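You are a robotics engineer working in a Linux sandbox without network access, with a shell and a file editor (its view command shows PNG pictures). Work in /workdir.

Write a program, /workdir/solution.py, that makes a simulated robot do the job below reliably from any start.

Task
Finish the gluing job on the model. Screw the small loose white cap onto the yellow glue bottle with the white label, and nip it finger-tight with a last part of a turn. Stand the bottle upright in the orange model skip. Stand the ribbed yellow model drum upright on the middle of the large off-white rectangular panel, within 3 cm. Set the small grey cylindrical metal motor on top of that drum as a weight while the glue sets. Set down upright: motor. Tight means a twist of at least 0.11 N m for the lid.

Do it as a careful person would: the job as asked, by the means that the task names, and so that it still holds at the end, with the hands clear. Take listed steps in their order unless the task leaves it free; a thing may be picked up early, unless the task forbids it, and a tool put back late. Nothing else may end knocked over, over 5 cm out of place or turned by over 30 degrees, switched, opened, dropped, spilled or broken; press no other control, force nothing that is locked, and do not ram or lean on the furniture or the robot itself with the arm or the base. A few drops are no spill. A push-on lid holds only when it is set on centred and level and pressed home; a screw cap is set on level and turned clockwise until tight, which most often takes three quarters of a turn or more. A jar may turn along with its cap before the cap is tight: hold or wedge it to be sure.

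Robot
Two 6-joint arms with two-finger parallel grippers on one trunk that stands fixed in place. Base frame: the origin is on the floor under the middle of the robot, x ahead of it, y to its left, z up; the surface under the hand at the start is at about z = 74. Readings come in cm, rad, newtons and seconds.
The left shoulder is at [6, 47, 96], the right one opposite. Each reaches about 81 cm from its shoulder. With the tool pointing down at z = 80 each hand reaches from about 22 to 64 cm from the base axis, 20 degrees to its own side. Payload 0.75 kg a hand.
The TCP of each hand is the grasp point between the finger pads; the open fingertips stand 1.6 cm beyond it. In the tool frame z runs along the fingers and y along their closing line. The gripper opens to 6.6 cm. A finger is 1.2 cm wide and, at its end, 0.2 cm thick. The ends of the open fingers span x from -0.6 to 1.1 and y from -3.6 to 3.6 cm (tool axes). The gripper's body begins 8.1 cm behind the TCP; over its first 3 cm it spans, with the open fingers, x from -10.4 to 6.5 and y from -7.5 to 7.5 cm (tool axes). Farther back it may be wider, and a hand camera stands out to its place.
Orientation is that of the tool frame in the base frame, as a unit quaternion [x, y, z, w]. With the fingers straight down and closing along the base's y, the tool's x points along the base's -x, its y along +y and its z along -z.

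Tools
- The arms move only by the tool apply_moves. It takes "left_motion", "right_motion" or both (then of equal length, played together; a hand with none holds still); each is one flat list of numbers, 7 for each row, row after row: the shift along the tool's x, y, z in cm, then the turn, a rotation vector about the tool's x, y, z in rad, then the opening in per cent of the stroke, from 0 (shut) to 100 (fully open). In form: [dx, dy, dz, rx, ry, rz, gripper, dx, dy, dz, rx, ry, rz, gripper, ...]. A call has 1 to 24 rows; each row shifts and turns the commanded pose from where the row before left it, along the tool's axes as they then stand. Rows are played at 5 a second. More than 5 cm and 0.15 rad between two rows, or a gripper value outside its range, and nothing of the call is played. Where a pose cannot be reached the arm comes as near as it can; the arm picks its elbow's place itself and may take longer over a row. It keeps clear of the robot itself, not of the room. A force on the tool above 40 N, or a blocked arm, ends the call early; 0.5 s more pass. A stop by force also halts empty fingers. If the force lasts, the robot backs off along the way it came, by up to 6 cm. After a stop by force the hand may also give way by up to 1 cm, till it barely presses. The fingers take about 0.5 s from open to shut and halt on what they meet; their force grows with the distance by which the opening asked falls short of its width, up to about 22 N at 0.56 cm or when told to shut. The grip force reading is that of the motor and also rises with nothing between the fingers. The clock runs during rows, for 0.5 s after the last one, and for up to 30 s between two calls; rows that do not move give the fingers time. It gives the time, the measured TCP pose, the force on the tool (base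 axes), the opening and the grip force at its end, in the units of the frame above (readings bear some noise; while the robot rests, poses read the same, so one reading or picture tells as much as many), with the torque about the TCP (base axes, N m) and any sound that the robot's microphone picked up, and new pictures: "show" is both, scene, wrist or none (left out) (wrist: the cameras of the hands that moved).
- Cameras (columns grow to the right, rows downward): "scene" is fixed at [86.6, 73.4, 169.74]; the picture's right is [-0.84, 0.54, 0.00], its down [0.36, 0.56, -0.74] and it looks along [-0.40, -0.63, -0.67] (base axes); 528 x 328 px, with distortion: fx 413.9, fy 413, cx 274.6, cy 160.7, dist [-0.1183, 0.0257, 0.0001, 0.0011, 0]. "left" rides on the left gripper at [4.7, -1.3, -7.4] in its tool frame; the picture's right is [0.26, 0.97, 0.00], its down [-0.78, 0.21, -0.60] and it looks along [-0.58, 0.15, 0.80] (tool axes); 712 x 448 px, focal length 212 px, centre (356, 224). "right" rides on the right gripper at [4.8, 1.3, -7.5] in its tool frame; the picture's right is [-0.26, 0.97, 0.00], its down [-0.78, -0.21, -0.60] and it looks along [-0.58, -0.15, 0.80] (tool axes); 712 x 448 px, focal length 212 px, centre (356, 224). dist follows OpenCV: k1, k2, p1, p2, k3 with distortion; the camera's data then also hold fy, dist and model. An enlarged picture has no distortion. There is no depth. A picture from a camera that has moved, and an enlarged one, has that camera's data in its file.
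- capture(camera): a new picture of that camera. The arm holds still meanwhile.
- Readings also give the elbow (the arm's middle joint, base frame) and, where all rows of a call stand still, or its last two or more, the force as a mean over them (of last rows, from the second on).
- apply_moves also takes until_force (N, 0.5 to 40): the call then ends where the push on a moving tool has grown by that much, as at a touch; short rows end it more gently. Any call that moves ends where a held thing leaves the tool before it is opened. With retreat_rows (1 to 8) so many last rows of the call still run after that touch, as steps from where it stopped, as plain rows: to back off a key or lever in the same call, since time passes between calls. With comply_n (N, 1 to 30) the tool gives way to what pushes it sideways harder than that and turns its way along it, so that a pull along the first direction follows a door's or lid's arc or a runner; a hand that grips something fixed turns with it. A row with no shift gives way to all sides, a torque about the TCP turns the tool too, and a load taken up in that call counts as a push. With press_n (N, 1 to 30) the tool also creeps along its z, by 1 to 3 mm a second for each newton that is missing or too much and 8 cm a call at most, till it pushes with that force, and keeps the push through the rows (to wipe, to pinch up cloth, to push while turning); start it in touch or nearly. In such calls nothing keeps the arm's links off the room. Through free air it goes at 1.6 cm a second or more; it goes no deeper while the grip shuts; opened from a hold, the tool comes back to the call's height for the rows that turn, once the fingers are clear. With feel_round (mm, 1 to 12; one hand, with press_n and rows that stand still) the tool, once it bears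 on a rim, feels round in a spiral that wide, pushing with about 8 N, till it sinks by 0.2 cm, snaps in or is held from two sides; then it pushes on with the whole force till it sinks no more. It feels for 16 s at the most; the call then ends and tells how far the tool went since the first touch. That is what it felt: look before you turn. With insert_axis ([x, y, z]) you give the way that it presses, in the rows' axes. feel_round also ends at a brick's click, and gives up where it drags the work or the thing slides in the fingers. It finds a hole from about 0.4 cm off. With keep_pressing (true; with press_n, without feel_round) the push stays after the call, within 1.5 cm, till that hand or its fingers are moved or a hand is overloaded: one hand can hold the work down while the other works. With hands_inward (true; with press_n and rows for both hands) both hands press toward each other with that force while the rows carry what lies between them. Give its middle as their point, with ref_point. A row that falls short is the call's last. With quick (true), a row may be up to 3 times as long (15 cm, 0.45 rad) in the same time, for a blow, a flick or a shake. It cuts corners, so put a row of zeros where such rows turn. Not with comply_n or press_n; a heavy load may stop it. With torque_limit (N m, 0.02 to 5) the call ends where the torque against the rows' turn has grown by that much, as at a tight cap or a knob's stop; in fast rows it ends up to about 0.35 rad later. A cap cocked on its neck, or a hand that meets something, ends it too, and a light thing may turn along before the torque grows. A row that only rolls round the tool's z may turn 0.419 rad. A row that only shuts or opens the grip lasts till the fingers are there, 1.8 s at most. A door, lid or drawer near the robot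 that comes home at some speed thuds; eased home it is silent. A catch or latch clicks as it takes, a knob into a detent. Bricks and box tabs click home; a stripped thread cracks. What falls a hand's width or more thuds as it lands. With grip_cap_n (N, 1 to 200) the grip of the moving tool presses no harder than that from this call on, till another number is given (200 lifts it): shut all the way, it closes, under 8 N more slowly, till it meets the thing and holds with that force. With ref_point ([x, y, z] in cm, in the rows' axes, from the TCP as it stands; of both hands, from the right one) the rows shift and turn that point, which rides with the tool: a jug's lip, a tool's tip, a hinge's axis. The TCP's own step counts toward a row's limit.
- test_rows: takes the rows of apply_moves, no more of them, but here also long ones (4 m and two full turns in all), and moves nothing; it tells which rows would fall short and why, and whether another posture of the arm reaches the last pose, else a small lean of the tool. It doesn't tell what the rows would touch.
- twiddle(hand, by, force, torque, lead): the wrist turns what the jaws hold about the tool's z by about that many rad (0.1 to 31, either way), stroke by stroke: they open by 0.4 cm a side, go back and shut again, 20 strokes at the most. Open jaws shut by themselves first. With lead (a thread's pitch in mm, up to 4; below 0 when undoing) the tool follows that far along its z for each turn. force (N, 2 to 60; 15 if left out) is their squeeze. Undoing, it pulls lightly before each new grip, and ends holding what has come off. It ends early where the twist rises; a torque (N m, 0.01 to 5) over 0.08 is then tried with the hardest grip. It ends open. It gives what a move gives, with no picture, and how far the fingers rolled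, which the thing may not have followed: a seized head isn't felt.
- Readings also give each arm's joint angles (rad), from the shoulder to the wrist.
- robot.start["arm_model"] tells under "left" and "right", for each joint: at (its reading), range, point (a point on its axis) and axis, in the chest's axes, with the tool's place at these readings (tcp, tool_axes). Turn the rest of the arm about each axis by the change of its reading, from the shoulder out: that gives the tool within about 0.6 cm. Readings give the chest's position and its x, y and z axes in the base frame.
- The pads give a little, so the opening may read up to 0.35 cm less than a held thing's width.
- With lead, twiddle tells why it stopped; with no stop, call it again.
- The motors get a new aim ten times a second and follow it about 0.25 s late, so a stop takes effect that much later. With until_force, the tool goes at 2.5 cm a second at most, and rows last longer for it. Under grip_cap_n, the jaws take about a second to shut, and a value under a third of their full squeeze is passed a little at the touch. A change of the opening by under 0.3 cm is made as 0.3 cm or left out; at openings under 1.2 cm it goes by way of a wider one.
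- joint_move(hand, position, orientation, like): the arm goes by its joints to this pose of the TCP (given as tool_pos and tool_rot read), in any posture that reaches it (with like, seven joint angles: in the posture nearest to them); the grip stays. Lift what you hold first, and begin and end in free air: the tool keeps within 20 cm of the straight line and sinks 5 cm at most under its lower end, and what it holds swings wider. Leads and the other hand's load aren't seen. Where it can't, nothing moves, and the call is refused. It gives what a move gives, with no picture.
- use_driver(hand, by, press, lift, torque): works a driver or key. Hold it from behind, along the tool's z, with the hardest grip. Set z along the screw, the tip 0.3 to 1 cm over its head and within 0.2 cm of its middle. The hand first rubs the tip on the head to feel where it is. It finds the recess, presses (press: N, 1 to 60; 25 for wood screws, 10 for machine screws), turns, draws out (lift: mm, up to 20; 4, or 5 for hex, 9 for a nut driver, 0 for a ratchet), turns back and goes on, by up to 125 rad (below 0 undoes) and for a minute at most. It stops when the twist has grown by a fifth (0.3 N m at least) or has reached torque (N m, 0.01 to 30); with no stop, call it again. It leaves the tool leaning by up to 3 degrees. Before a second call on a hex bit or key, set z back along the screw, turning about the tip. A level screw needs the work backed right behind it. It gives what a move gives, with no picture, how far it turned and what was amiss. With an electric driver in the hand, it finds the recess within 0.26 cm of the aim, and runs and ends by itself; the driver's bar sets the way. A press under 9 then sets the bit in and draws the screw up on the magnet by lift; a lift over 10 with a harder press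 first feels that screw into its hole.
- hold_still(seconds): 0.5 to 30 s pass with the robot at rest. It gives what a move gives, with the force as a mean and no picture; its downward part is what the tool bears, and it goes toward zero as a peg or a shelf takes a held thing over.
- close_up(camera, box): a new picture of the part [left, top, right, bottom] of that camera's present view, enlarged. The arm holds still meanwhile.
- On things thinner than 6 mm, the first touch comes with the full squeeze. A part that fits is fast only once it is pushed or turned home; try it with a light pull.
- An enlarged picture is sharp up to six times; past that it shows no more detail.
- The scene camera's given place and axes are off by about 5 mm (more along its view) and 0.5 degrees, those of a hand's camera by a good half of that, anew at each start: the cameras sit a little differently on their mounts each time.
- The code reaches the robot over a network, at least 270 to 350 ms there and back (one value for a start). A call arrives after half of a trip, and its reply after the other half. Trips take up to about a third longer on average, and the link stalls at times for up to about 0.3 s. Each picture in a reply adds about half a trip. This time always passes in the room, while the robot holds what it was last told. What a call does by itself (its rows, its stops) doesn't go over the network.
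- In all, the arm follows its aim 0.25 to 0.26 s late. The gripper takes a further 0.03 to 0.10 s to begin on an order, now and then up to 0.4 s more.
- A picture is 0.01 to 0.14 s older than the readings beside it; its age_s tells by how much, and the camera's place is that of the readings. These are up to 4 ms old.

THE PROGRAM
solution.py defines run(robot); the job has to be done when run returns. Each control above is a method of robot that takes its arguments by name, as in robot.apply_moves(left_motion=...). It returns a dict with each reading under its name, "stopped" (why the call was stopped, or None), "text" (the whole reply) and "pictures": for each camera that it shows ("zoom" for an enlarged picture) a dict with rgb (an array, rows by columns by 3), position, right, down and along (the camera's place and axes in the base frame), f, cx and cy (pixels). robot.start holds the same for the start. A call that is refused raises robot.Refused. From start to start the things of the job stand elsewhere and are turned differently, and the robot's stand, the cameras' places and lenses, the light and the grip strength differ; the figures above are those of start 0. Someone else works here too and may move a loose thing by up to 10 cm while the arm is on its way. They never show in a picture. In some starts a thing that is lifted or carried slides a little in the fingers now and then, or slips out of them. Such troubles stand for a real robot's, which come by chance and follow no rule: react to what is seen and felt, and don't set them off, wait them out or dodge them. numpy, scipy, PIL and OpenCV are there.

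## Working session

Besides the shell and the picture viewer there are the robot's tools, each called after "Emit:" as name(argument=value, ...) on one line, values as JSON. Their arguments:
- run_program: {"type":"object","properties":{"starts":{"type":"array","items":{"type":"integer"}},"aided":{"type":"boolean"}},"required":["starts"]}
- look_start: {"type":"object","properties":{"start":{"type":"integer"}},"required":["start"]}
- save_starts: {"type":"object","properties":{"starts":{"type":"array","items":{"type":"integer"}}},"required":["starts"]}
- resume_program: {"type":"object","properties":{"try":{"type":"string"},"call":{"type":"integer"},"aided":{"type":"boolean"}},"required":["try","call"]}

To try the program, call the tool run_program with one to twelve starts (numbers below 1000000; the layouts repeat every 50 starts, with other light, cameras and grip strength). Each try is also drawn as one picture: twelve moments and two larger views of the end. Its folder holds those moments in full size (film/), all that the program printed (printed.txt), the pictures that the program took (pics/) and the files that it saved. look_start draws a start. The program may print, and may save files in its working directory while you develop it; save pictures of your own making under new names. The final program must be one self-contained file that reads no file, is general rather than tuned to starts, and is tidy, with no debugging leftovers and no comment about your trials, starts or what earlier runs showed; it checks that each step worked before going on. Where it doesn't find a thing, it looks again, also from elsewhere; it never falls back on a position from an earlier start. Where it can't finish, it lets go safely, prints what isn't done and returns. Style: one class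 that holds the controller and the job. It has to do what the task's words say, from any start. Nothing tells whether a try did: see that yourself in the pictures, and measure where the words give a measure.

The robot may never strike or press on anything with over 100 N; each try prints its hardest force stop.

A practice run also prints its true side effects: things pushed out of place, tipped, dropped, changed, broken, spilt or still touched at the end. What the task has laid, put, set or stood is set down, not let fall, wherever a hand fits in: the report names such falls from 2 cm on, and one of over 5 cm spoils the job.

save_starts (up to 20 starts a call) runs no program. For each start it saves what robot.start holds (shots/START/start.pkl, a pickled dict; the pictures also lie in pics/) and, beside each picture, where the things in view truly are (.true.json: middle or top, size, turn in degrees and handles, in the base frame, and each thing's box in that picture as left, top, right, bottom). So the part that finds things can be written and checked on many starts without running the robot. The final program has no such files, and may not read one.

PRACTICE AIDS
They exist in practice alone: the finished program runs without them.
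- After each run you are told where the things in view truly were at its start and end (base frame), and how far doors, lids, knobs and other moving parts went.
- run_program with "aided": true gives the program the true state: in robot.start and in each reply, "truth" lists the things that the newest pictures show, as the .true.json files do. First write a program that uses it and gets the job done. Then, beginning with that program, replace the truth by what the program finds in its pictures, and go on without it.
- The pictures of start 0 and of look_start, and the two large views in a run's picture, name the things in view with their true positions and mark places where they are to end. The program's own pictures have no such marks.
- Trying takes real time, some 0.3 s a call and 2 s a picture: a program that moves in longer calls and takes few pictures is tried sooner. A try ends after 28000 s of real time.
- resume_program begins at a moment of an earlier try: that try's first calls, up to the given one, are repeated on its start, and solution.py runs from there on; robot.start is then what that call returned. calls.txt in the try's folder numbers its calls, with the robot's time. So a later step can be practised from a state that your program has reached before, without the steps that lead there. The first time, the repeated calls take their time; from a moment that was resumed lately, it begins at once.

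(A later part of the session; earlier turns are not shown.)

```bash
cd /workdir; sed -n 420,860p job.py
```

```text
        coloured = sample(likeness(view, ("yellow", "orange", "white")), pixels)
        litter = np.where(sample(view.clear, pixels, nearest=True), np.minimum(litter, coloured), litter)
    agreed = cv2.dilate(cv2.morphologyEx(agreed, cv2.MORPH_CLOSE, np.ones((31, 31))), np.ones((15, 15)))
    return agreed * (cv2.blur(litter, (6, 6)) < 0.3)


def scene_tilt(scene, bench_map, hand_views):
    """The turn of the scene camera by which its view of the bench best agrees with the hands' views."""
    matches = [match_bench(bench_map, view, 5) for view in hand_views]

    def misses(change):
        tilted = turn([*change[:2], 0])
        result = [change[:2] / 0.01, change[2:] / 10]
        for view, (rays, points), own in zip(hand_views, matches, change[2:].reshape(-1, 6)):
            hits = bench_hits(rays, turn(own[3:]) @ view.axes, view.position + own[:3])
            result.append((hits - bench_hits(points - scene.position, tilted, scene.position))[:, :2].ravel() / 0.06)
        return np.concatenate(result)
    change = least_squares(misses, np.zeros(2 + 6 * len(hand_views)), loss="cauchy", x_scale="jac", max_nfev=30).x
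    return turn([*change[:2], 0])


def locate_camera(arm, views):
    """The camera's place in the tool's frame, from the outlines of the open fingers in its pictures."""
    points, steps = [], []
    for side in (-1, 1):
        for start, end, first, last, count in PAD_EDGES + [FAR_BACK_EDGE if side == arm.side else NEAR_BACK_EDGE]:
            start, end = (np.array(point) * [1, side, 1] + [0, side * STROKE / 2, 0] for point in (start, end))
            points.extend(start + (end - start) * part for part in np.linspace(first, last, count))
            steps.extend([(end - start) * 0.01] * count)
    points, steps = np.array(points), np.array(steps)
    lens = SimpleNamespace(position=np.zeros(3), axes=arm.camera_axes, f=views[0].f, centre=views[0].centre)

    def contrast(slopes, places):
        pixels = project(lens, points - places[:, None])
        along = project(lens, points + steps - places[:, None]) - pixels
        across = along[..., ::-1] * [1, -1] / norm(along)[..., None]
        return sum(np.tanh(np.abs((sample(slope, pixels) * across).sum(-1)) / 0.06).mean(1) for slope in slopes)

    def slopes_at(blur):
        shades = (cv2.GaussianBlur(np.log(view.rgb.astype(np.float32).mean(2) + 8), (0, 0), blur) for view in views)
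        return [np.dstack(np.gradient(shade)[::-1]) * blur for shade in shades]
    places = arm.camera + np.array(list(itertools.product(np.linspace(-1, 1, 21), repeat=3)))
    best = places[contrast(slopes_at(1.6), places).argmax()]
    slopes = slopes_at(1.0)
    result = minimize(lambda place: -contrast(slopes, place[None])[0], best, method="Nelder-Mead",
                      options={"initial_simplex": best + 0.06 * np.vstack([np.zeros(3), np.eye(3)]), "xatol": 0.003})
    return result.x



# ---------------------------------------------------------------------------------------------
# Finding and measuring the things

def lathe(*profile):
    """The corners of a round, convex part, from pairs of height and radius."""
    angles = np.linspace(0, 2 * math.pi, 48, endpoint=False)
    return np.array([[radius * math.cos(a), radius * math.sin(a), z] for z, radius in profile for a in angles])


def block(*levels):
    """The corners of a square-cut, convex part, from triples of height, half length and half width."""
    return np.array([[x * a, y * b, z] for z, x, y in levels for a in (-1, 1) for b in (-1, 1)])


def make_thing(name, colours, telling, grip_height, *parts, cut=False):
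    """A thing's frame has its origin in the middle of its foot. telling is the score of a fit that sets it
    apart from the clutter. The lower rim of a cut one is no true edge."""
    corners = np.vstack(parts)
    return SimpleNamespace(name=name, colours=colours, telling=telling, grip_height=grip_height, parts=list(parts),
                           round=grip_height is not None, height=corners[:, 2].max(), half=corners[:, :2].max(0),
                           middle=(parts[0].min(0) + parts[0].max(0)) / 2, edges_from=corners[:, 2].min() + cut * 0.01,
                           position=None, axes=np.eye(3))


def make_things():
    """The things of the job, and last the part of the bottle above its label."""
    shoulder = [(6.2, 2.02), (6.5, 2.02), (7.0, 1.89), (7.5, 1.47), (7.95, 1.05)]
    neck = lathe((7.9, 0.8), (NECK_TOP, 0.8))
    return [make_thing("panel", ("white",), 0.75, None, block((0, 8.0, 5.0), (0.8, 8.0, 5.0))),
            make_thing("skip", ("orange", "white"), 0.6, None,
                       block((0, 4.0, 2.85), (4.55, 5.35, 3.25), (4.55, 4.95, 3.95))),
            make_thing("drum", ("yellow",), 0.7, 4.3, lathe((0, 2.1), (6.3, 2.1))),
            make_thing("bottle", ("yellow", "white"), 0.66, 5.4, lathe((0, 1.77), (0.25, 2.02), *shoulder), neck),
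            make_thing("motor", ("green", "white"), 0.6, 3.6,
                       lathe((0, 1.84), (4.95, 1.84)), lathe((4.95, 1.1), (5.6, 0.45))),
            make_thing("cap", ("white",), 0.72, 1.0, lathe((0, 1.1), (1.48, 1.1), (1.6, 1.03))),
            make_thing("neck", ("yellow",), FAIR, HOLD_HEIGHT, lathe(*shoulder), neck, cut=True)]


def colour_classes(view):
    """How much each pixel looks yellow, orange, white or grey-green, judged against the bench's grey."""
    if view.colours is None:
        rgb = cv2.GaussianBlur(view.rgb, (0, 0), 0.8).astype(np.float32)
        few = rgb[::4, ::4][view.clear[::4, ::4] > 0]
        grey = few[(np.ptp(few, axis=1) < 0.3 * few.max(1) + 4) & (few.max(1) < 130) & (few.max(1) > 20)]
        bench = np.median(grey, axis=0) if len(grey) > 200 else np.array([64, 60, 54.0])
        value = rgb.max(2)
        tint = bench / bench.mean() / BENCH_TINT
        red, green, blue = np.moveaxis(rgb / (1 + (tint - 1) * ramp(value, 255, 235)[..., None]), 2, 0)
        colour = (np.maximum(red, green) - blue) / (value + 10)
        hue = (green - blue) / np.maximum(red - blue, 1)
        view.colours = {
            "yellow": ramp(colour, 0.3, 0.45) * ramp(hue, 0.58, 0.68)
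            + ramp(colour, 0.08, 0.16) * ramp(np.minimum(red, green), 225, 240),
            "orange": ramp(colour + 0.25 * ramp(value, 170, 220), 0.45, 0.6) * ramp(hue, 0.7, 0.6),
            "white": ramp(np.abs(colour), 0.33, 0.22) * ramp(value - bench.max(), 5, 80),
            "green": ramp((green - red) / (value + 10), -0.01, 0.03) * ramp(colour, 0.4, 0.3) * ramp(colour, 0.0, 0.04)}
        view.colours = {name: np.minimum(image, 1).astype(np.float32) for name, image in view.colours.items()}
    return view.colours


def likeness(view, colours):
    if colours not in view.likeness:
        view.likeness[colours] = np.maximum.reduce([colour_classes(view)[name] for name in colours]) * view.clear
    return view.likeness[colours]


def outline(view, thing, position, axes, count=90):
    """Points, in the thing's frame, that lie on its outline in a view, and the outward normals there."""
    hulls = []
    for part in thing.parts:
        pixels = project(view, position + part @ axes.T)
        order = cv2.convexHull(pixels.astype(np.float32), returnPoints=False).ravel()
        order = np.r_[order, order[0]]
        hulls.append((part[order], pixels[order], np.diff(pixels[order], axis=0)))
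    spacing = sum(norm(sides).sum() for _, _, sides in hulls) / count + 1e-6
    points, normals = [], []
    for corners, pixels, sides in hulls:
        way = np.r_[0, np.cumsum(norm(sides) + 1e-9)]
        stops = np.interp(np.arange(spacing / 2, way[-1], spacing), way, np.arange(len(way)))
        side, part = stops.astype(int), (stops % 1)[:, None]
        places = pixels[side] + sides[side] * part
        shown = np.ones(len(side), bool)
        for _, other, other_sides in hulls:
            if other is not pixels:
                offsets = places[:, None] - other[:-1]
                shown &= (offsets[..., 0] * other_sides[:, 1] > offsets[..., 1] * other_sides[:, 0]).any(1)
        points.append((corners[side] + (corners[side + 1] - corners[side]) * part)[shown])
        normals.append((sides[side, ::-1] * [1, -1] / (norm(sides[side])[:, None] + 1e-9))[shown])
    return np.vstack(points), np.vstack(normals)


def find_edges(view, thing, position, axes, reach):
    """For points of the outline: where the edge lies along the normal (cm), how sure that is (0 to 1),
    and how the outline would follow a shift and a turn of the thing."""
    points, normals = outline(view, thing, position, axes)
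    levers = points @ axes.T
    local = (position + levers - view.position) @ view.axes
    pixels = project(view, position + levers)
    shown = (local[:, 2] > 2) & (sample(view.clear, pixels, nearest=True) > 0) & (points[:, 2] >= thing.edges_from)
    levers, local, pixels, normals = levers[shown], local[shown], pixels[shown], normals[shown]
    scale = view.f / local[:, 2]
    step = np.maximum(reach * scale / 8, 0.5)[:, None]
    offsets = np.arange(-24, 25) * step
    line = pixels[:, None] + normals[:, None] * offsets[..., None]
    colour, like = sample(view.rgb, line).astype(np.float32), sample(likeness(view, thing.colours), line)
    change = norm(ndimage.gaussian_filter1d(colour, 1.2, axis=1, order=1)) * 5
    inside, outside = (ndimage.uniform_filter1d(like, 5, axis=1, origin=origin) for origin in (2, -2))
    inside, outside = np.roll(inside, 1, axis=1), np.roll(outside, -1, axis=1)
    edge = np.sqrt(change / 60) * (change / (change + 12)) * inside * (1 - 0.8 * outside)
    edge *= ndimage.minimum_filter1d(sample(view.clear, line, nearest=True), 7, axis=1)
    peaks = (change[:, 1:-1] >= change[:, :-2]) & (change[:, 1:-1] > change[:, 2:])
    merit = edge[:, 1:-1] * peaks * np.exp(-0.5 * (np.arange(-23, 24) / 9) ** 2)
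    row, best = np.arange(len(line)), merit.argmax(1) + 1
    found = offsets[row, best] + step[:, 0] * np.clip(peak_offset(*(change[row, best + i] for i in (-1, 0, 1))), -1, 1)
    pull = np.c_[normals, -(normals * local[:, :2]).sum(1) / local[:, 2]] @ view.axes.T
    middle = project(view, position + axes @ thing.middle)
    core, halo = middle + (pixels - middle) * 0.6, pixels + normals * (0.5 * scale[:, None] + 1)
    fill = np.subtract(*(sample(likeness(view, thing.colours), at).sum() / (sample(view.clear, at).sum() + 1)
                         for at in (core, halo)))
    return SimpleNamespace(fill=fill, miss=found / scale, sure=ramp(merit.max(1, initial=0), 0.03, 0.4), pixel=1 / scale,
                           slope=np.c_[pull, np.cross(levers, pull)])


def fit_outline(views, thing, position, axes, doubt, reach):
    """The pose at which a thing's outline lies on the edges in the views. doubt is the covariance of
    the given pose; its score, from 0 to 1, is the part of the outline that the better views show."""
    change, slop = np.zeros(6), max(0.04, SCALE_ERROR * norm(thing.half))
    for reach in [reach] + [fine for fine in (0.6, 0.35, 0.2) if fine <= reach] + [0.12, 0.12]:
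        edges = [find_edges(view, thing, position + change[:3], turn(change[3:]) @ axes, reach) for view in views]
        miss, sure, pixel, slope = (np.concatenate([getattr(found, key) for found in edges])
                                    for key in ("miss", "sure", "pixel", "slope"))
        miss, noise = miss + slope @ change, np.hypot(0.7 * pixel, slop)
        for slack in (reach, reach / 2, reach / 4, reach / 4):
            weights = sure / noise ** 2 / (1 + (miss - slope @ change) ** 2 / (slack ** 2 + noise ** 2)) ** 2 / 8
            change = doubt @ np.linalg.solve((slope.T * weights) @ slope @ doubt + np.eye(6), slope.T @ (weights * miss))
    shown = {}
    for view, found in zip(views, edges):
        if len(found.miss) > (35 if thing.round else 20):
            part = np.mean(found.sure * (np.abs(found.miss) < 2.5 * slop + found.pixel)) * ramp(found.fill, 0.0, 0.45)
            shown[tuple(view.position)] = max(part, shown.get(tuple(view.position), 0))
    score = np.mean(sorted(shown.values())[len(shown) // 3:]) if shown else math.nan
    return SimpleNamespace(position=position + change[:3], axes=turn(change[3:]) @ axes, score=score)


def lies(axes):
    return axes[2, 2] < 0.7


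def fit_resting(views, thing, position, axes):
    """Fit a thing that may only have shifted and turned on what it rests on."""
    yaw = 0.2 if lies(axes) or not thing.round else 0.0
    return fit_outline(views, thing, position, axes, np.diag([1, 1, 0, 0, 0, yaw]) ** 2, 0.6)


def best_of(fits, least):
    return max((fit for fit in fits if fit and fit.score > least), key=lambda fit: fit.score, default=None)


def bodies_of(thing):
    return [thing.position + part @ thing.axes.T for part in thing.parts]


def bung_sign(views, drum, fit):
    """Above zero where the views show the grey bung on a fit's top, below zero where they show a plain face."""
    ring, signs = fit.position + lathe(*((drum.height, radius) for radius in (1.1, 1.3, 1.5))) @ fit.axes.T, []
    for view in views:
        sight, pixels = view.position - ring.mean(0), project(view, ring)
        if view.f * (sight @ fit.axes[:, 2]) / (sight @ sight) > 2.5 and sample(view.clear, pixels).all():
            red, _, blue = sample(view.rgb, pixels).T
            greyness = blue / (red + 10.0)
            signs.append(greyness.max() - np.median(greyness) - 0.14)
    return max(signs, default=0.0)


def likely_places(views, thing, allowed, lying):
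    """Places on the bench, each with a yaw, at which the views show a patch of the thing's colour and size,
    the best first."""
    cell, body, disc = 2 * MAP_CELL, thing.parts[0], thing.round and not lying
    wide = body[body[:, 0] > 0.95 * thing.half[0], 2]
    half, heights = thing.half, (wide.min(), wide.max())
    if lying:
        half, heights = np.array([thing.middle[2], thing.half[0]]) + 0.4 * thing.half[0], thing.half[:1]
    places = map_points(np.dstack(np.mgrid[:MAP_SHAPE[0]:2, :MAP_SHAPE[1]:2]))
    span = int((norm(half) + 1) / cell)
    offsets = np.dstack(np.mgrid[-span:span + 1, -span:span + 1]) * cell
    yaws = [0.0] if disc else np.arange(12) * math.pi / 12
    scores = np.ones((len(yaws),) + places.shape[:2])
    for height in heights:
        pixels = [project(view, places + height * UP) for view in views]
        layer = sum(sample(likeness(view, thing.colours), at) for view, at in zip(views, pixels))
        layer /= 0.3 + sum(sample(view.clear, at) for view, at in zip(views, pixels))
        for score, yaw in zip(scores, yaws):
            gap = norm(offsets) - half[0] if disc else (np.abs(offsets @ turn([0, 0, yaw])[:2, :2]) - half).max(-1)
            inside, ring = gap < 0, (gap > 0.2) & (gap < 1)
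            np.minimum(score, cv2.filter2D(layer, -1, inside / inside.sum() - ring / ring.sum()), out=score)
    best = scores.max(0)
    peaks = np.argwhere((best == ndimage.maximum_filter(best, 7)) & (best > 0.04) & allowed(places))
    peaks = sorted(map(tuple, peaks), key=lambda peak: -best[peak])
    return [(places[peak], yaws[scores[:, peak[0], peak[1]].argmax()]) for peak in peaks]


# ---------------------------------------------------------------------------------------------
# Grasps and free room

def hand_bodies(width):
    """The convex bodies of a hand, each as eight corners in the tool's frame."""
    fingers = [finger[section:section + 2].reshape(-1, 3) for finger in finger_corners(width)
               for section in range(len(finger) - 1)]
    return fingers + [np.array(list(itertools.product(*zip(low, high)))) for low, high in HAND_BOXES]


def hand_points(width):
    """Points all over the surface of a hand, in the tool's frame."""
    points = []
    for corners in hand_bodies(width):
        counts = [int(norm(corners[step] - corners[0]) / 1.8) + 2 for step in (4, 2, 1)]
        parts = np.array(list(itertools.product(*(np.linspace(0, 1, count) for count in counts))))
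        parts = parts[(parts % 1 == 0).any(1)][:, None]
        points.append(np.where(list(itertools.product((0, 1), repeat=3)), parts, 1 - parts).prod(2) @ corners)
    return np.vstack(points)


def points_with_load(arm):
    """Points on a hand and on what it holds, in the tool's frame."""
    if arm.held is None:
        return hand_points(STROKE)
    return np.vstack([hand_points(2 * arm.held.half[0]), arm.load + np.vstack(arm.held.parts)[::3] @ arm.load_axes.T])


def cells_of(points):
    cells = np.rint((points[..., :2] - MAP_CORNER) / MAP_CELL).astype(int)
    return np.clip(cells[..., 0], 0, MAP_SHAPE[0] - 1), np.clip(cells[..., 1], 0, MAP_SHAPE[1] - 1)


def height_maps(bodies):
    """How high the convex bodies stand over each cell of the map, widened by each of the MARGINS."""
    maps = [np.full(MAP_SHAPE, BENCH_Z, np.float32) for _ in MARGINS]
    for corners in sorted(bodies, key=lambda corners: corners[:, 2].max()):
        hull = cv2.convexHull(np.rint((corners[:, 1::-1] - MAP_CORNER[::-1]) / MAP_CELL).astype(np.int32))
        for heights, margin in zip(maps, MARGINS):
            cv2.fillConvexPoly(heights, hull, float(corners[:, 2].max()))
            cv2.polylines(heights, [hull], True, float(corners[:, 2].max()), int(2 * margin / MAP_CELL))
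    return maps


def headroom(points, heights):
    """The least height of a set of points over a height map."""
    return (points[..., 2] - heights[cells_of(points)]).min(-1)


def bearing(arm, point):
    return math.atan2(*(point - arm.shoulder)[1::-1])


def swing_of(arm, axes, foot):
    """How far a tool above a foot point is turned away from the arm's own direction."""
    return wrap(math.atan2(-axes[0, 1], axes[1, 1]) - bearing(arm, foot))


def strain(arm, position, axes):
    """How awkward a pose is for an arm: infinite where it is out of reach or twists the forearm. A straight
    wrist is shunned, and for a steep hand also one that would have to pass through straight on the way up.
    So is a stretched elbow, here or on that way, as its friction then reads as a great force."""
    _, shoulder, elbow, twist, bend, _ = posture(arm, position, axes)
    if not 0.68 < elbow < 2.5 or abs(twist) > 0.9 or shoulder > arm.limits[1, 1] - 0.04:
        return math.inf
    elbow = min(elbow, posture(arm, np.r_[position[:2], max(position[2], BENCH_Z + 15)], axes)[2])
    leeway = bend if axes[2, 2] < -0.7 else abs(bend)
    return 0.5 * abs(twist) + 4 * ramp(elbow, 1.05, 0.55) ** 2 + ramp(shoulder, 1.05, 1.25) + 3 * ramp(leeway, 0.2, 0.0)


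def grasp_pose(grasp, foot):
    """The tool's pose for a grasp above a foot point. swing turns it away from the arm's own direction."""
    axes = tool_axes(bearing(grasp.arm, foot) + grasp.swing, grasp.lean)
    lowest = ((np.array([[-0.1, 0, FINGERTIP], [0.9, 0, FINGERTIP]]) - PAD_POINT) @ axes[2]).min()
    return foot + max(grasp.height, 0.3 - lowest) * UP - axes @ PAD_POINT, axes


def grip_spot(thing):
    """The point on a thing's support that lies below where it is gripped."""
    return thing.position + lies(thing.axes) * (thing.grip_height * thing.axes[:, 2] - thing.half[0] * UP)


def hover_height(thing, grasp):
    """How far above a grasp the fingers are well clear of the thing."""
    return np.ptp(np.vstack(bodies_of(thing))[:, 2]) - grasp.height + 3.5


def has_landed(arm, foot):
    """Whether an upright load has slid down between the fingers as far as the level of a foot point."""
    slide = (PAD_POINT - arm.load) @ arm.load_axes[:, 2] - arm.held.grip_height
    return slide > SLIDE and arm.held.position[2] < foot[2] + 0.9


def make_grasp(arm, thing, lean, swing, height, foot, ground):
    """A grasp with its cost: how awkward it is at this place, and how near the hand and its camera's line
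    of sight come to other things."""
    grasp = SimpleNamespace(arm=arm, lean=lean, swing=swing, height=height, width=min(STROKE, 2 * thing.half[0] + 2.4))
    position, axes = grasp_pose(grasp, foot)
    grasp.cost = strain(arm, position, axes) + 0.4 * abs(swing) if abs(swing) < MOST_SWING else math.inf
    if grasp.cost < math.inf:
        points = position + np.vstack([hand_points(grasp.width), np.linspace(PAD_POINT, arm.camera, 9)]) @ axes.T
        grasp.cost += sum(fine for heights, fine in zip(ground, (math.inf, 1.5, 0.4)) if headroom(points, heights) < 0.1)
    return grasp


def best_grasp(arm, thing, lean, foot, ground, height=None):
    """The best way for an arm to hold an upright thing at this place with this lean; its cost may be infinite."""
    best = None
    for swing in SWINGS:
        if best is not None and best.cost <= 0.4 * abs(swing):
            break
        grasp = make_grasp(arm, thing, lean, swing, height or thing.grip_height, foot, ground)
        if best is None or grasp.cost < best.cost:
            best = grasp
    return best

# ---------------------------------------------------------------------------------------------
# The robot and its job

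class Setback(Exception):
    """A step did not work out. The job looks at the bench again and goes on from what it finds."""


class GluingJob:
    def __init__(self, robot):
        self.robot = robot
        self.troubles = (Setback, robot.Refused, np.linalg.LinAlgError)
        self.left, self.right = self.arms = [make_arm(name, robot.start) for name in ("left", "right")]
        self.reading = None
        self.take_readings(robot.start)
        for arm in self.arms:
            view = make_view(robot.start["pictures"][arm.name])
            position, axes, _ = read_pose(arm, arm.q)
            arm.camera, arm.camera_axes = (view.position - position) @ axes, axes.T @ view.axes
        self.scene_picture = robot.start["pictures"]["scene"]
        self.scene = make_view(self.scene_picture)
        self.bench_map = self.spots = None
        *self.things, self.neck = make_things()
        self.panel, self.skip, self.drum, self.bottle, self.motor, self.cap = self.things
        self.capped = False

    # Moving

    def take_readings(self, reply):
        """Note where the joints stand; the pose readings are finer than those of the joints."""
        self.reading = reply
        for arm in self.arms:
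            q = np.array(reply[arm.name + "_joint angles"])[JOINTS]
            position, axes, jacobian = read_pose(arm, q)
            read_axes = Rotation.from_quat(reply[arm.name + "_tool_rot"]).as_matrix()
            weights = np.array([0.1, 0.1, 0.1, 1, 1, 1])
            miss = np.r_[reply[arm.name + "_tool_pos"] - position, turn_vector(read_axes @ axes.T)] * weights
            jacobian = jacobian * weights[:, None]
            q = q + np.linalg.solve(jacobian.T @ jacobian + 0.3 * np.eye(6), jacobian.T @ miss)
            if arm.q is not None:
                arm.play = arm.play + arm.q - q
            arm.q, arm.width = q, reply[arm.name + "_grip_width"]

    def play_rows(self, arm, rows, aim=None, **options):
        """Play rows of six numbers with the arm's present opening. aim is where they lead the joints, and
        with what lead. Gives why the arm stopped early, or None."""
        percent = float(np.clip(100 * arm.opening / STROKE, 0, 100))
        for first in range(0, len(rows), 24):
            motion = [float(value) for row in rows[first:first + 24] for value in (*row, percent)]
            reply = self.robot.apply_moves(**{arm.name + "_motion": motion}, **options)
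            stopped = reply["stopped"] or ("out of reach" if "out of reach" in reply["text"] else None)
            if stopped:
                break
        arm.q, arm.play = aim or (arm.q, arm.play)
        self.take_readings(reply)
        if stopped or "press_n" in options:
            arm.play = SAG
        return stopped

    def follow(self, arm, path, touch=False):
        """Lead the joints along a path; in a short move through free air, learn their friction."""
        rows, play, run = rows_along(arm, path)
        reversed_, short = play * arm.play < -0.5 * arm.band ** 2, np.abs(path - arm.q).max() < 0.25
        stopped = self.play_rows(arm, rows, (path[-1], play))
        if stopped:
            raise Setback(f"the {arm.name} arm stopped: {stopped}")
        if not touch:
            shortfall = (path[-1] - arm.q) * np.sign(run) * reversed_ * short
            arm.band = np.clip(arm.band + 0.3 * shortfall, 0.5 * JOINT_PLAY, 1.8 * JOINT_PLAY)
            arm.play = np.where(np.abs(run) > 0.002, np.sign(run) * arm.band, np.clip(arm.play, -arm.band, arm.band))

    def relax(self, arm, play=np.zeros(6)):
        """Take the push off a hand that bears on something, but for this lead of its joints."""
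```

```bash
cd /workdir; sed -n 860,1280p job.py
```

```text
        """Take the push off a hand that bears on something, but for this lead of its joints."""
        (position, axes, _), (goal, goal_axes, _) = read_pose(arm, arm.q + arm.play), read_pose(arm, arm.q + play)
        row = np.r_[(goal - position) @ axes, turn_vector(axes.T @ goal_axes)] / 2
        self.play_rows(arm, [row, row], (arm.q, play))

    def roll(self, arm, angle, step, **options):
        """Turn the last joint alone. Gives why it stopped early, or None."""
        count = max(1, math.ceil(abs(angle) / step))
        aim = arm.q + [0, 0, 0, 0, 0, angle * np.sign(arm.axes[5] @ arm.tcp_axes[:, 2])], arm.play
        return self.play_rows(arm, [[0, 0, 0, 0, 0, angle / count]] * count, aim, **options)

    def pose(self, arm):
        return true_pose(arm, arm.q)[:2]

    def move(self, arm, *poses, step=2.5, touch=False):
        """Go straight from pose to pose, with a gentle start and stop."""
        poses = [self.pose(arm), *poses]
        spins = [turn_vector(after[1] @ before[1].T) for before, after in zip(poses, poses[1:])]
        way = np.cumsum([0] + [max(norm(after[0] - before[0]) / step, norm(spin) / 0.1, 1e-3)
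                               for before, after, spin in zip(poses, poses[1:], spins)])
        q, path = arm.q, []
        for stop in np.interp(eased(way[-1]) * way[-1], way, np.arange(len(way))):
            leg = min(int(stop), len(spins) - 1)
            (start, axes), end, part = poses[leg], poses[leg + 1][0], stop - leg
            q = solve_joints(arm, start + (end - start) * part, turn(spins[leg] * part) @ axes, q)
            path.append(q)
        self.follow(arm, path, touch)

    def settle(self, arm, position, axes, tolerance=0.15):
        """Go to a pose nearby, and again while friction leaves the hand short of it."""
        for _ in range(4):
            now, now_axes = self.pose(arm)
            if norm(now - position) < tolerance and norm(turn_vector(axes @ now_axes.T)[:2]) < 0.02:
                break
            self.move(arm, (position, axes), step=1.5)

    def bodies(self, *without):
        """The convex bodies of the things that are not in a hand."""
        return [body for thing in self.loose_things() if thing.position is not None
                and all(thing is not other for other in without) for body in bodies_of(thing)]

    def ground(self, *without, hand=()):
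        """Height maps of all that a hand has to keep clear of, with the bodies of the other hand if given."""
        return height_maps([PLATFORM, *self.bodies(*without), *hand])

    def ground_for(self, arm):
        return self.ground(hand=self.hand_in_place(self.other(arm)))

    def hand_in_place(self, arm):
        position, axes = self.pose(arm)
        return [position + body @ axes.T for body in hand_bodies(arm.width)]

    def other(self, arm):
        return self.left if arm is self.right else self.right

    def sweep(self, arm, goal):
        """Go to a posture by the joints. Rows cannot lead the wrist through its straight position, so that
        stretch is left to the robot's own joint move."""
        _, *crossing, _ = waypoints(arm.q, goal)
        if crossing:
            enter, leave = crossing
            self.follow(arm, joint_path(arm, arm.q, enter))
            position, axes, _ = read_pose(arm, leave)
            reply = self.robot.joint_move(hand=arm.name, position=position.tolist(), like=np.insert(leave, 2, 0).tolist(),
                                          orientation=Rotation.from_matrix(axes).as_quat().tolist())
            arm.q, arm.play = leave, SAG
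            self.take_readings(reply)
        self.follow(arm, joint_path(arm, arm.q, goal))

    def travel(self, arm, position, axes):
        """Bring a hand to a pose: up as far as needed, across by the joints, and down."""
        heights, points, (start, start_axes) = self.ground_for(arm)[2], points_with_load(arm), self.pose(arm)
        for level in BENCH_Z + np.array([10, 13, 16, 19, 22, 26, 30]):
            ends = [np.r_[place[:2], max(place[2], level)] for place in (start, position)]
            first = solve_joints(arm, ends[0], start_axes, arm.q)
            last = solve_joints(arm, ends[1], axes, posture(arm, ends[1], axes))
            stops = waypoints(first, last)
            poses = (true_pose(arm, q) for leg in zip(stops, stops[1:]) for q in joint_path(arm, *leg))
            if all(headroom(place + points @ turned.T, heights) > TRAVEL_HEIGHT for place, turned, _ in poses):
                break
        if ends[0][2] > start[2]:
            self.move(arm, (ends[0], start_axes))
        self.sweep(arm, last)
        if ends[1][2] > position[2]:
            self.move(arm, (position, axes))

    def park(self, arm):
        position = PARK * [1, arm.side, 1]
        if norm(self.pose(arm)[0] - position) > 3:
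            self.travel(arm, position, tool_axes(bearing(arm, position)))

    def set_opening(self, arm, width):
        arm.opening = width
        self.play_rows(arm, [[0] * 6])

    # Looking

    def hand_view(self, arm, picture):
        position, axes = self.pose(arm)
        view = make_view(picture, axes @ arm.camera_axes, position + axes @ arm.camera)
        for body in hand_bodies(arm.width)[:-len(HAND_BOXES)]:
            blank_out(view.clear, view, position + body @ axes.T, view.f * 0.012)
        return view

    def capture(self, arm):
        return self.hand_view(arm, self.robot.capture(camera=arm.name)["pictures"][arm.name])

    def scene_view(self, points):
        """An enlarged picture from the scene camera that holds these points, without the robot's arms."""
        local = (points - self.scene.position) @ make_view(self.scene_picture).axes
        rays = local[:, :2] / local[:, 2:]
        k1, k2 = self.scene_picture.get("dist", (0, 0))[:2]
        spread = np.minimum((rays ** 2).sum(1, keepdims=True), 1.0)
        pixels = self.scene.f * rays * (1 + k1 * spread + k2 * spread ** 2) + self.scene.centre
        picture = self.robot.close_up(camera="scene", box=zoom_box(pixels, self.scene.size))["pictures"]["zoom"]
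        view = make_view(picture, self.scene.axes, self.scene.position)
        for arm in self.arms:
            position, axes = self.pose(arm)
            wrist, elbow = position - WRIST_LENGTH * axes[:, 2], np.array(self.reading[arm.name + "_elbow"])
            links = [np.vstack([end + 4 * np.vstack([np.eye(3), -np.eye(3)]) for end in (elbow, joint)])
                     for joint in (wrist, arm.shoulder)]
            for body in links + self.hand_in_place(arm):
                blank_out(view.clear, view, body, view.f * 0.002)
        return view

    def scene_views(self):
        return [self.scene_view(on_bench(list(itertools.product(xs, ys)))) for xs, ys in SCENE_TILES]

    def hand_views(self, height):
        """Pictures of the bench from both hands, which then go back to rest."""
        views = []
        for arm in self.arms:
            for x, y, lean in LOOKOUTS:
                self.travel(arm, np.array([x, y * arm.side, height]), tool_axes(0, lean))
                views.append(self.look(arm))
            self.park(arm)
        return views

    def look(self, arm):
        """A picture from a hand, which also corrects what is known of the hand's pose."""
        view = self.capture(arm)
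        cov = register(view, self.bench_map, 1.2)
        if cov is not None:
            learn_pose(arm, view, cov)
            position, axes = self.pose(arm)
            view.position, view.axes = position + axes @ arm.camera, axes @ arm.camera_axes
        return view

    def map_bench(self):
        """Look over the bench with all three cameras, bring them into one frame and find the things."""
        shots = []
        for arm in self.arms:
            self.park(arm)
        for arm in self.arms:
            pictures = [self.robot.start["pictures"][arm.name]]
            for x, y, lean in LOOKOUTS:
                self.travel(arm, np.array([x, y * arm.side, LOOKOUT_Z]), tool_axes(0, lean))
                pictures.append(self.robot.capture(camera=arm.name)["pictures"][arm.name])
                shots.append((arm, arm.q, pictures[-1]))
            arm.camera = locate_camera(arm, [make_view(picture) for picture in pictures])
            self.park(arm)
        scene_views = self.scene_views()
        hand_views, now = [], [arm.q for arm in self.arms]
        for arm, arm.q, picture in shots:
            hand_views.append(self.hand_view(arm, picture))
        scene_map = merge_textures([bench_texture(view) for view in scene_views])
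        tilt = scene_tilt(self.scene, scene_map, [view for view in hand_views if register(view, scene_map, 4.0) is not None])
        for view in scene_views + [self.scene]:
            view.axes = tilt @ view.axes
        texture, seen = merge_textures([bench_texture(view) for view in scene_views])
        self.bench_map, matched = (texture, seen / 8), []
        for (arm, arm.q, _), view in zip(shots, hand_views):
            cov = register(view, self.bench_map, 4.0)
            if cov is not None:
                learn_pose(arm, view, cov)
                matched.append(view)
        self.left.q, self.right.q = now
        self.survey(scene_views + matched)
        bare = bare_bench(self.bench_map, matched) | (height_maps(self.bodies())[1] > BENCH_Z)
        room, inland = (ndimage.distance_transform_edt(area)[::16, ::16] * MAP_CELL
                        for area in (bare, ndimage.binary_fill_holes(bare)))
        self.spots = map_points(np.argwhere((room > 3.0) & (inland > 4.5)) * 16)
        self.bench_map = merge_textures([self.bench_map] + [bench_texture(view) for view in matched])

    def footing(self, thing, place):
        """A place at the height of what a thing would stand on there."""
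        for support, floor in ((self.panel, self.panel.height), (self.skip, SKIP_FLOOR)):
            if thing.round and support.position is not None:
                if (np.abs((place - support.position) @ support.axes)[:2] < support.half).all():
                    return on_bench(place, floor)
        return on_bench(place)

    def fit_among_others(self, thing, views, position, axes):
        """Fit a thing near a pose, leaving out what the round things before it hide."""
        others = [other for other in self.things if other is not thing and other.round and other.position is not None]
        top, open_views = position + thing.height * UP, []
        for view in views:
            nearer = [other for other in others
                      if norm(other.position + other.height * UP - view.position) < norm(top - view.position)]
            open_views.append(masked(view, [body for other in nearer for body in bodies_of(other)]))
        return fit_resting(open_views, thing, position, axes)

    def search(self, thing, views, near=None, lying=False):
        """Search the views for a thing, apart from the others; for a lying one only on or near the bare bench.
        Gives the best telling fit, or None."""
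        def allowed(places):
            result = (np.abs(places - WORK_MIDDLE)[..., :2] < SEARCH_AREA).all(-1)
            if near is not None:
                result &= norm((places - near)[..., :2]) < 14
            if lying:
                result &= KDTree(self.spots).query(places)[0] < 8
            for other in self.things:
                if other is not thing and thing.round and other.round and other.position is not None:
                    result &= norm((places - other.position - other.axes @ other.middle)[..., :2]) > other.half[0] + 0.5
            return result
        fits = []
        for place, yaw in likely_places(views, thing, allowed, lying)[:12 if near is None else 4]:
            foot = self.footing(thing, place)
            if lying:
                both = [self.fit_among_others(thing, views, foot + thing.half[0] * UP - axes @ thing.middle, axes)
                        for axes in (tool_axes(yaw, math.pi / 2), tool_axes(yaw, -math.pi / 2))]
                fits += [max(both, key=functools.partial(bung_sign, views, thing))] if thing is self.drum else both
            else:
                fits.append(self.fit_among_others(thing, views, foot, turn([0, 0, yaw])))
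            if best_of(fits, SURE):
                break
        return best_of(fits, thing.telling)

    def find(self, thing, views, near=None):
        """Fit a thing where it was last seen or where the job puts it, or else search for it.
        A faint outline will do for one that has just been seen at the very same place."""
        poses = [] if thing.position is None else [(thing.position, thing.axes)]
        if thing.round and near is None and self.carrier(thing).position is not None and not self.in_place(thing):
            poses.append((self.goal(thing), np.eye(3)))
        fits = [self.fit_among_others(thing, views, *pose) for pose in poses]
        if near is not None and math.isnan(fits[0].score):
            return None if thing.round else SimpleNamespace(position=thing.position, axes=thing.axes, score=0.0)
        unmoved = near is not None and norm(fits[0].position - near) < 0.3
        known = best_of(fits, FAIR / 2 if unmoved else FAIR)
        to_beat = known.score + CLEARLY if known else FAIR
        return best_of(fits, thing.telling) or best_of([self.search(thing, views, near)], to_beat) or known

    def survey(self, views):
        """Find all things in the views; a tall one may have fallen over. Gives those that were not found."""
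        lost = []
        for thing in self.things:
            fit = self.find(thing, views)
            if thing.position is not None and thing.height > 2 * thing.half[0]:
                if fit is None or (fit.score < SURE and norm(fit.position - thing.position) > 1.5):
                    fit = best_of([fit, self.search(thing, views, lying=True)], FAIR)
            if fit is None:
                lost.append(thing)
            else:
                thing.position, thing.axes = fit.position, fit.axes
        return lost

    def loose_things(self):
        return [thing for thing in self.things if all(thing is not arm.held for arm in self.arms)]

    def watch(self, arm, *needed):
        """Look from a hand and bring up to date how it holds its load and where the things in view stand.
        The needed things have to be seen, and none may have been moved."""
        view = self.look(arm)
        if arm.held is not None:
            self.measure_load(arm, view)
        for thing in self.loose_things():
            wanted, fit = any(thing is other for other in needed), self.find(thing, [view], thing.position)
            if fit is None and wanted:
                raise Setback(f"the {thing.name} is not where it was")
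            moved = fit is not None and norm(fit.position - thing.position) > 1.5
            if wanted or (moved and fit.score > SURE and view.matched):
                thing.position, thing.axes = fit.position, fit.axes
                if moved:
                    raise Setback(f"the {thing.name} has been moved")

    def watch_load(self, arm):
        """Look on the way; a load that has slid in the fingers is not carried on."""
        before = arm.load
        self.watch(arm)
        if norm(arm.load - before) > SLIDE:
            raise Setback(f"the {arm.held.name} has slid in the fingers")

    def measure_load(self, arm, view):
        """Measure how a thing sits between the fingers: it may have swung about the pads, and if it has slid
        toward their tips, sideways too. Against a background of its own colour only a clear change counts."""
        thing, (position, axes) = arm.held, self.pose(arm)
        if not self.grips(arm, thing):
            raise Setback(f"the {thing.name} has slipped out of the fingers")
        thing.position, thing.axes = position + axes @ arm.load, axes @ arm.load_axes

        def doubt(sideways):
            spread = np.zeros((6, 6))
            spread[:3, :3], spread[3:, 3:] = axes * [0.4, 0.1, 0.4], axes * [sideways, 0.08, 0.02]
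            spread[:3, 3:] = np.cross(spread[3:, 3:].T, thing.position - position - axes @ PAD_POINT).T
            return spread @ spread.T
        kept = fit_outline([view], thing, thing.position, thing.axes, 0.02 * doubt(0.02), 0.2)
        slides = (0.0,) if kept.score > SURE else np.arange(0, thing.height - arm.grasp.height + 1.2, 0.7)
        fits = [fit_outline([view], thing, thing.position - slide * UP, thing.axes, doubt(0.1 if slide else 0.02), 0.6)
                for slide in slides]
        fit = best_of(fits, min(SURE, max(FAIR, kept.score) + CLEARLY))
        if fit is not None:
            thing.position, thing.axes = fit.position, fit.axes
            arm.load, arm.load_axes = (fit.position - position) @ axes, axes.T @ fit.axes

    def grips(self, arm, thing):
        return arm.opening == 0 and abs(arm.width - 2 * thing.half[0]) < 0.6

    # Handling things

    def grip(self, arm, thing, position, axes, tolerance=0.15):
        """Bring the open fingers exactly to a pose, and shut them on a thing."""
        self.settle(arm, position, axes, tolerance)
        if norm(self.pose(arm)[0] - position) > 0.8:
            raise Setback(f"the {arm.name} hand does not get to the {thing.name}")
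        self.set_opening(arm, 0.0)
        if not self.grips(arm, thing):
            raise Setback(f"the fingers have missed the {thing.name}")

    def reach_for(self, thing, grasp):
        """Put the open fingers round a thing, and shut them."""
        arm = grasp.arm
        position, axes = grasp_pose(grasp, grip_spot(thing))
        hover = hover_height(thing, grasp) * UP
        arm.opening = grasp.width
        self.travel(arm, position + hover, axes)
        self.watch(arm, thing)
        position, axes = grasp_pose(grasp, grip_spot(thing))
        self.settle(arm, position + hover, axes, 0.4)
        self.move(arm, (position + 0.8 * UP, axes), step=1.5)
        self.watch(arm, thing)
        self.grip(arm, thing, *grasp_pose(grasp, grip_spot(thing)))

    def pick_up(self, thing, grasp):
        arm = grasp.arm
        self.reach_for(thing, grasp)
        position, axes = self.pose(arm)
        arm.held, arm.grasp = thing, grasp
        arm.load, arm.load_axes = (thing.position - position) @ axes, axes.T @ thing.axes
        arm.load[1] = 0.0
        self.move(arm, (position + (CARRY_HEIGHT + 0.3) * UP, axes), step=1.0, touch=True)
        self.watch_load(arm)

    def carry_pose(self, grasp, foot, swing):
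        """The tool's pose at which its load is upright at a place."""
        arm = grasp.arm
        axes = tool_axes(bearing(arm, foot) + swing, grasp.lean)
        axes = turn(np.cross(axes @ arm.load_axes[:, 2], UP)) @ axes
        return foot - axes @ arm.load, axes

    def carry(self, grasp, goal, *needed):
        """Carry the load to above a goal, round the other things rather than over them, and look on the
        way. goal is a function, as each look may correct it."""
        arm = grasp.arm
        for _ in range(10):
            path = self.carry_path(grasp, goal())
            self.move(arm, *path[:7], step=1.5)
            if len(path) <= 7:
                return self.watch(arm, *needed)
            self.watch_load(arm)
        raise Setback(f"the {arm.held.name} did not get to its place")

    def carry_path(self, grasp, goal):
        arm = grasp.arm
        ground = [heights + EXTRA_HEIGHT * (heights > BENCH_Z) for heights in self.ground_for(arm)]
        start, axes, points = arm.held.position, self.pose(arm)[1], points_with_load(arm)
        swing = swing_of(arm, axes, start)
        detours = norm(self.spots - on_bench(start)) + norm(self.spots - on_bench(goal)) - norm((goal - start)[:2])
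        best = None
        for via in [(start + goal) / 2, *self.spots[(detours > 0.5) & (detours < 10)][::3]]:
            corners = on_bench([start, via, goal])
            way = np.r_[0, np.cumsum(norm(np.diff(corners, axis=0)) + 1e-6)]
            stops = np.linspace(0, way[-1], int(max(way[-1] / 2, abs(grasp.swing - swing) / 0.15)) + 2)
            feet = np.array([np.interp(stops, way, column) for column in corners.T]).T
            poses = [self.carry_pose(grasp, foot, angle)
                     for foot, angle in zip(feet, np.linspace(swing, grasp.swing, len(feet)))]
            lifts = np.array([CARRY_HEIGHT - headroom(place + points @ turned.T, ground[int(2 < stop < way[-1] - 2)])
                              for (place, turned), stop in zip(poses, stops)])
            lifts = ndimage.maximum_filter1d(lifts, 3)
            poses = [(place + lift * UP, turned) for (place, turned), lift in zip(poses, lifts)]
            cost = way[-1] * np.mean(1 + 0.1 * lifts ** 2) + 100 * any(strain(arm, *pose) == math.inf for pose in poses)
            if best is None or cost < best[0]:
                best = cost, poses
        return best[1]

    def set_down(self, grasp, foot):
        """Stand the load at a place below it, let go and rise. One that has slid down by itself is just let go."""
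        arm = grasp.arm
        if not has_landed(arm, foot):
            position, axes = self.carry_pose(grasp, foot, grasp.swing)
            self.settle(arm, np.r_[position[:2], self.pose(arm)[0][2]], axes, 0.3)
            self.move(arm, (position + 0.7 * UP, axes), step=1.5)
            self.measure_load(arm, self.look(arm))
        if not has_landed(arm, foot):
            position, axes = self.carry_pose(grasp, foot, grasp.swing)
            self.settle(arm, position + 0.6 * UP, axes, 0.2)
            self.move(arm, (position - 0.3 * UP, axes), step=0.6, touch=True)
        self.leave_load(grasp, foot[2], np.eye(3))

    def leave_load(self, grasp, level, axes):
        """Let go of a load that rests with its foot at this level, rise, and see that it stays."""
        arm, thing = grasp.arm, grasp.arm.held
        position, hand_axes = self.pose(arm)
        thing.position, thing.axes = np.r_[(position + hand_axes @ arm.load)[:2], level], axes
        self.let_go(arm, grasp.width, hover_height(thing, grasp))
        self.watch(arm, thing)

    def let_go(self, arm, width, rise):
        position, axes = self.pose(arm)
        arm.held = None
        self.relax(arm)
        self.set_opening(arm, width)
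        self.move(arm, (position + rise * UP, axes), step=1.5, touch=True)

    def plan_transfer(self, thing, start, goal, ground=None):
        """The best pair of grasps, of one arm and one lean, that takes a thing from start to goal.
        A hand that leans back is avoided for a goal on top of a tall thing, which its load would hide."""
        best = SimpleNamespace(cost=math.inf)
        ground = ground or self.ground(thing)
        for arm in self.arms:
            for lean in LEANS:
                cost = 3 * abs(lean) + 2 * RELAY_COST * (lean < 0 and goal[2] > BENCH_Z + 2)
```

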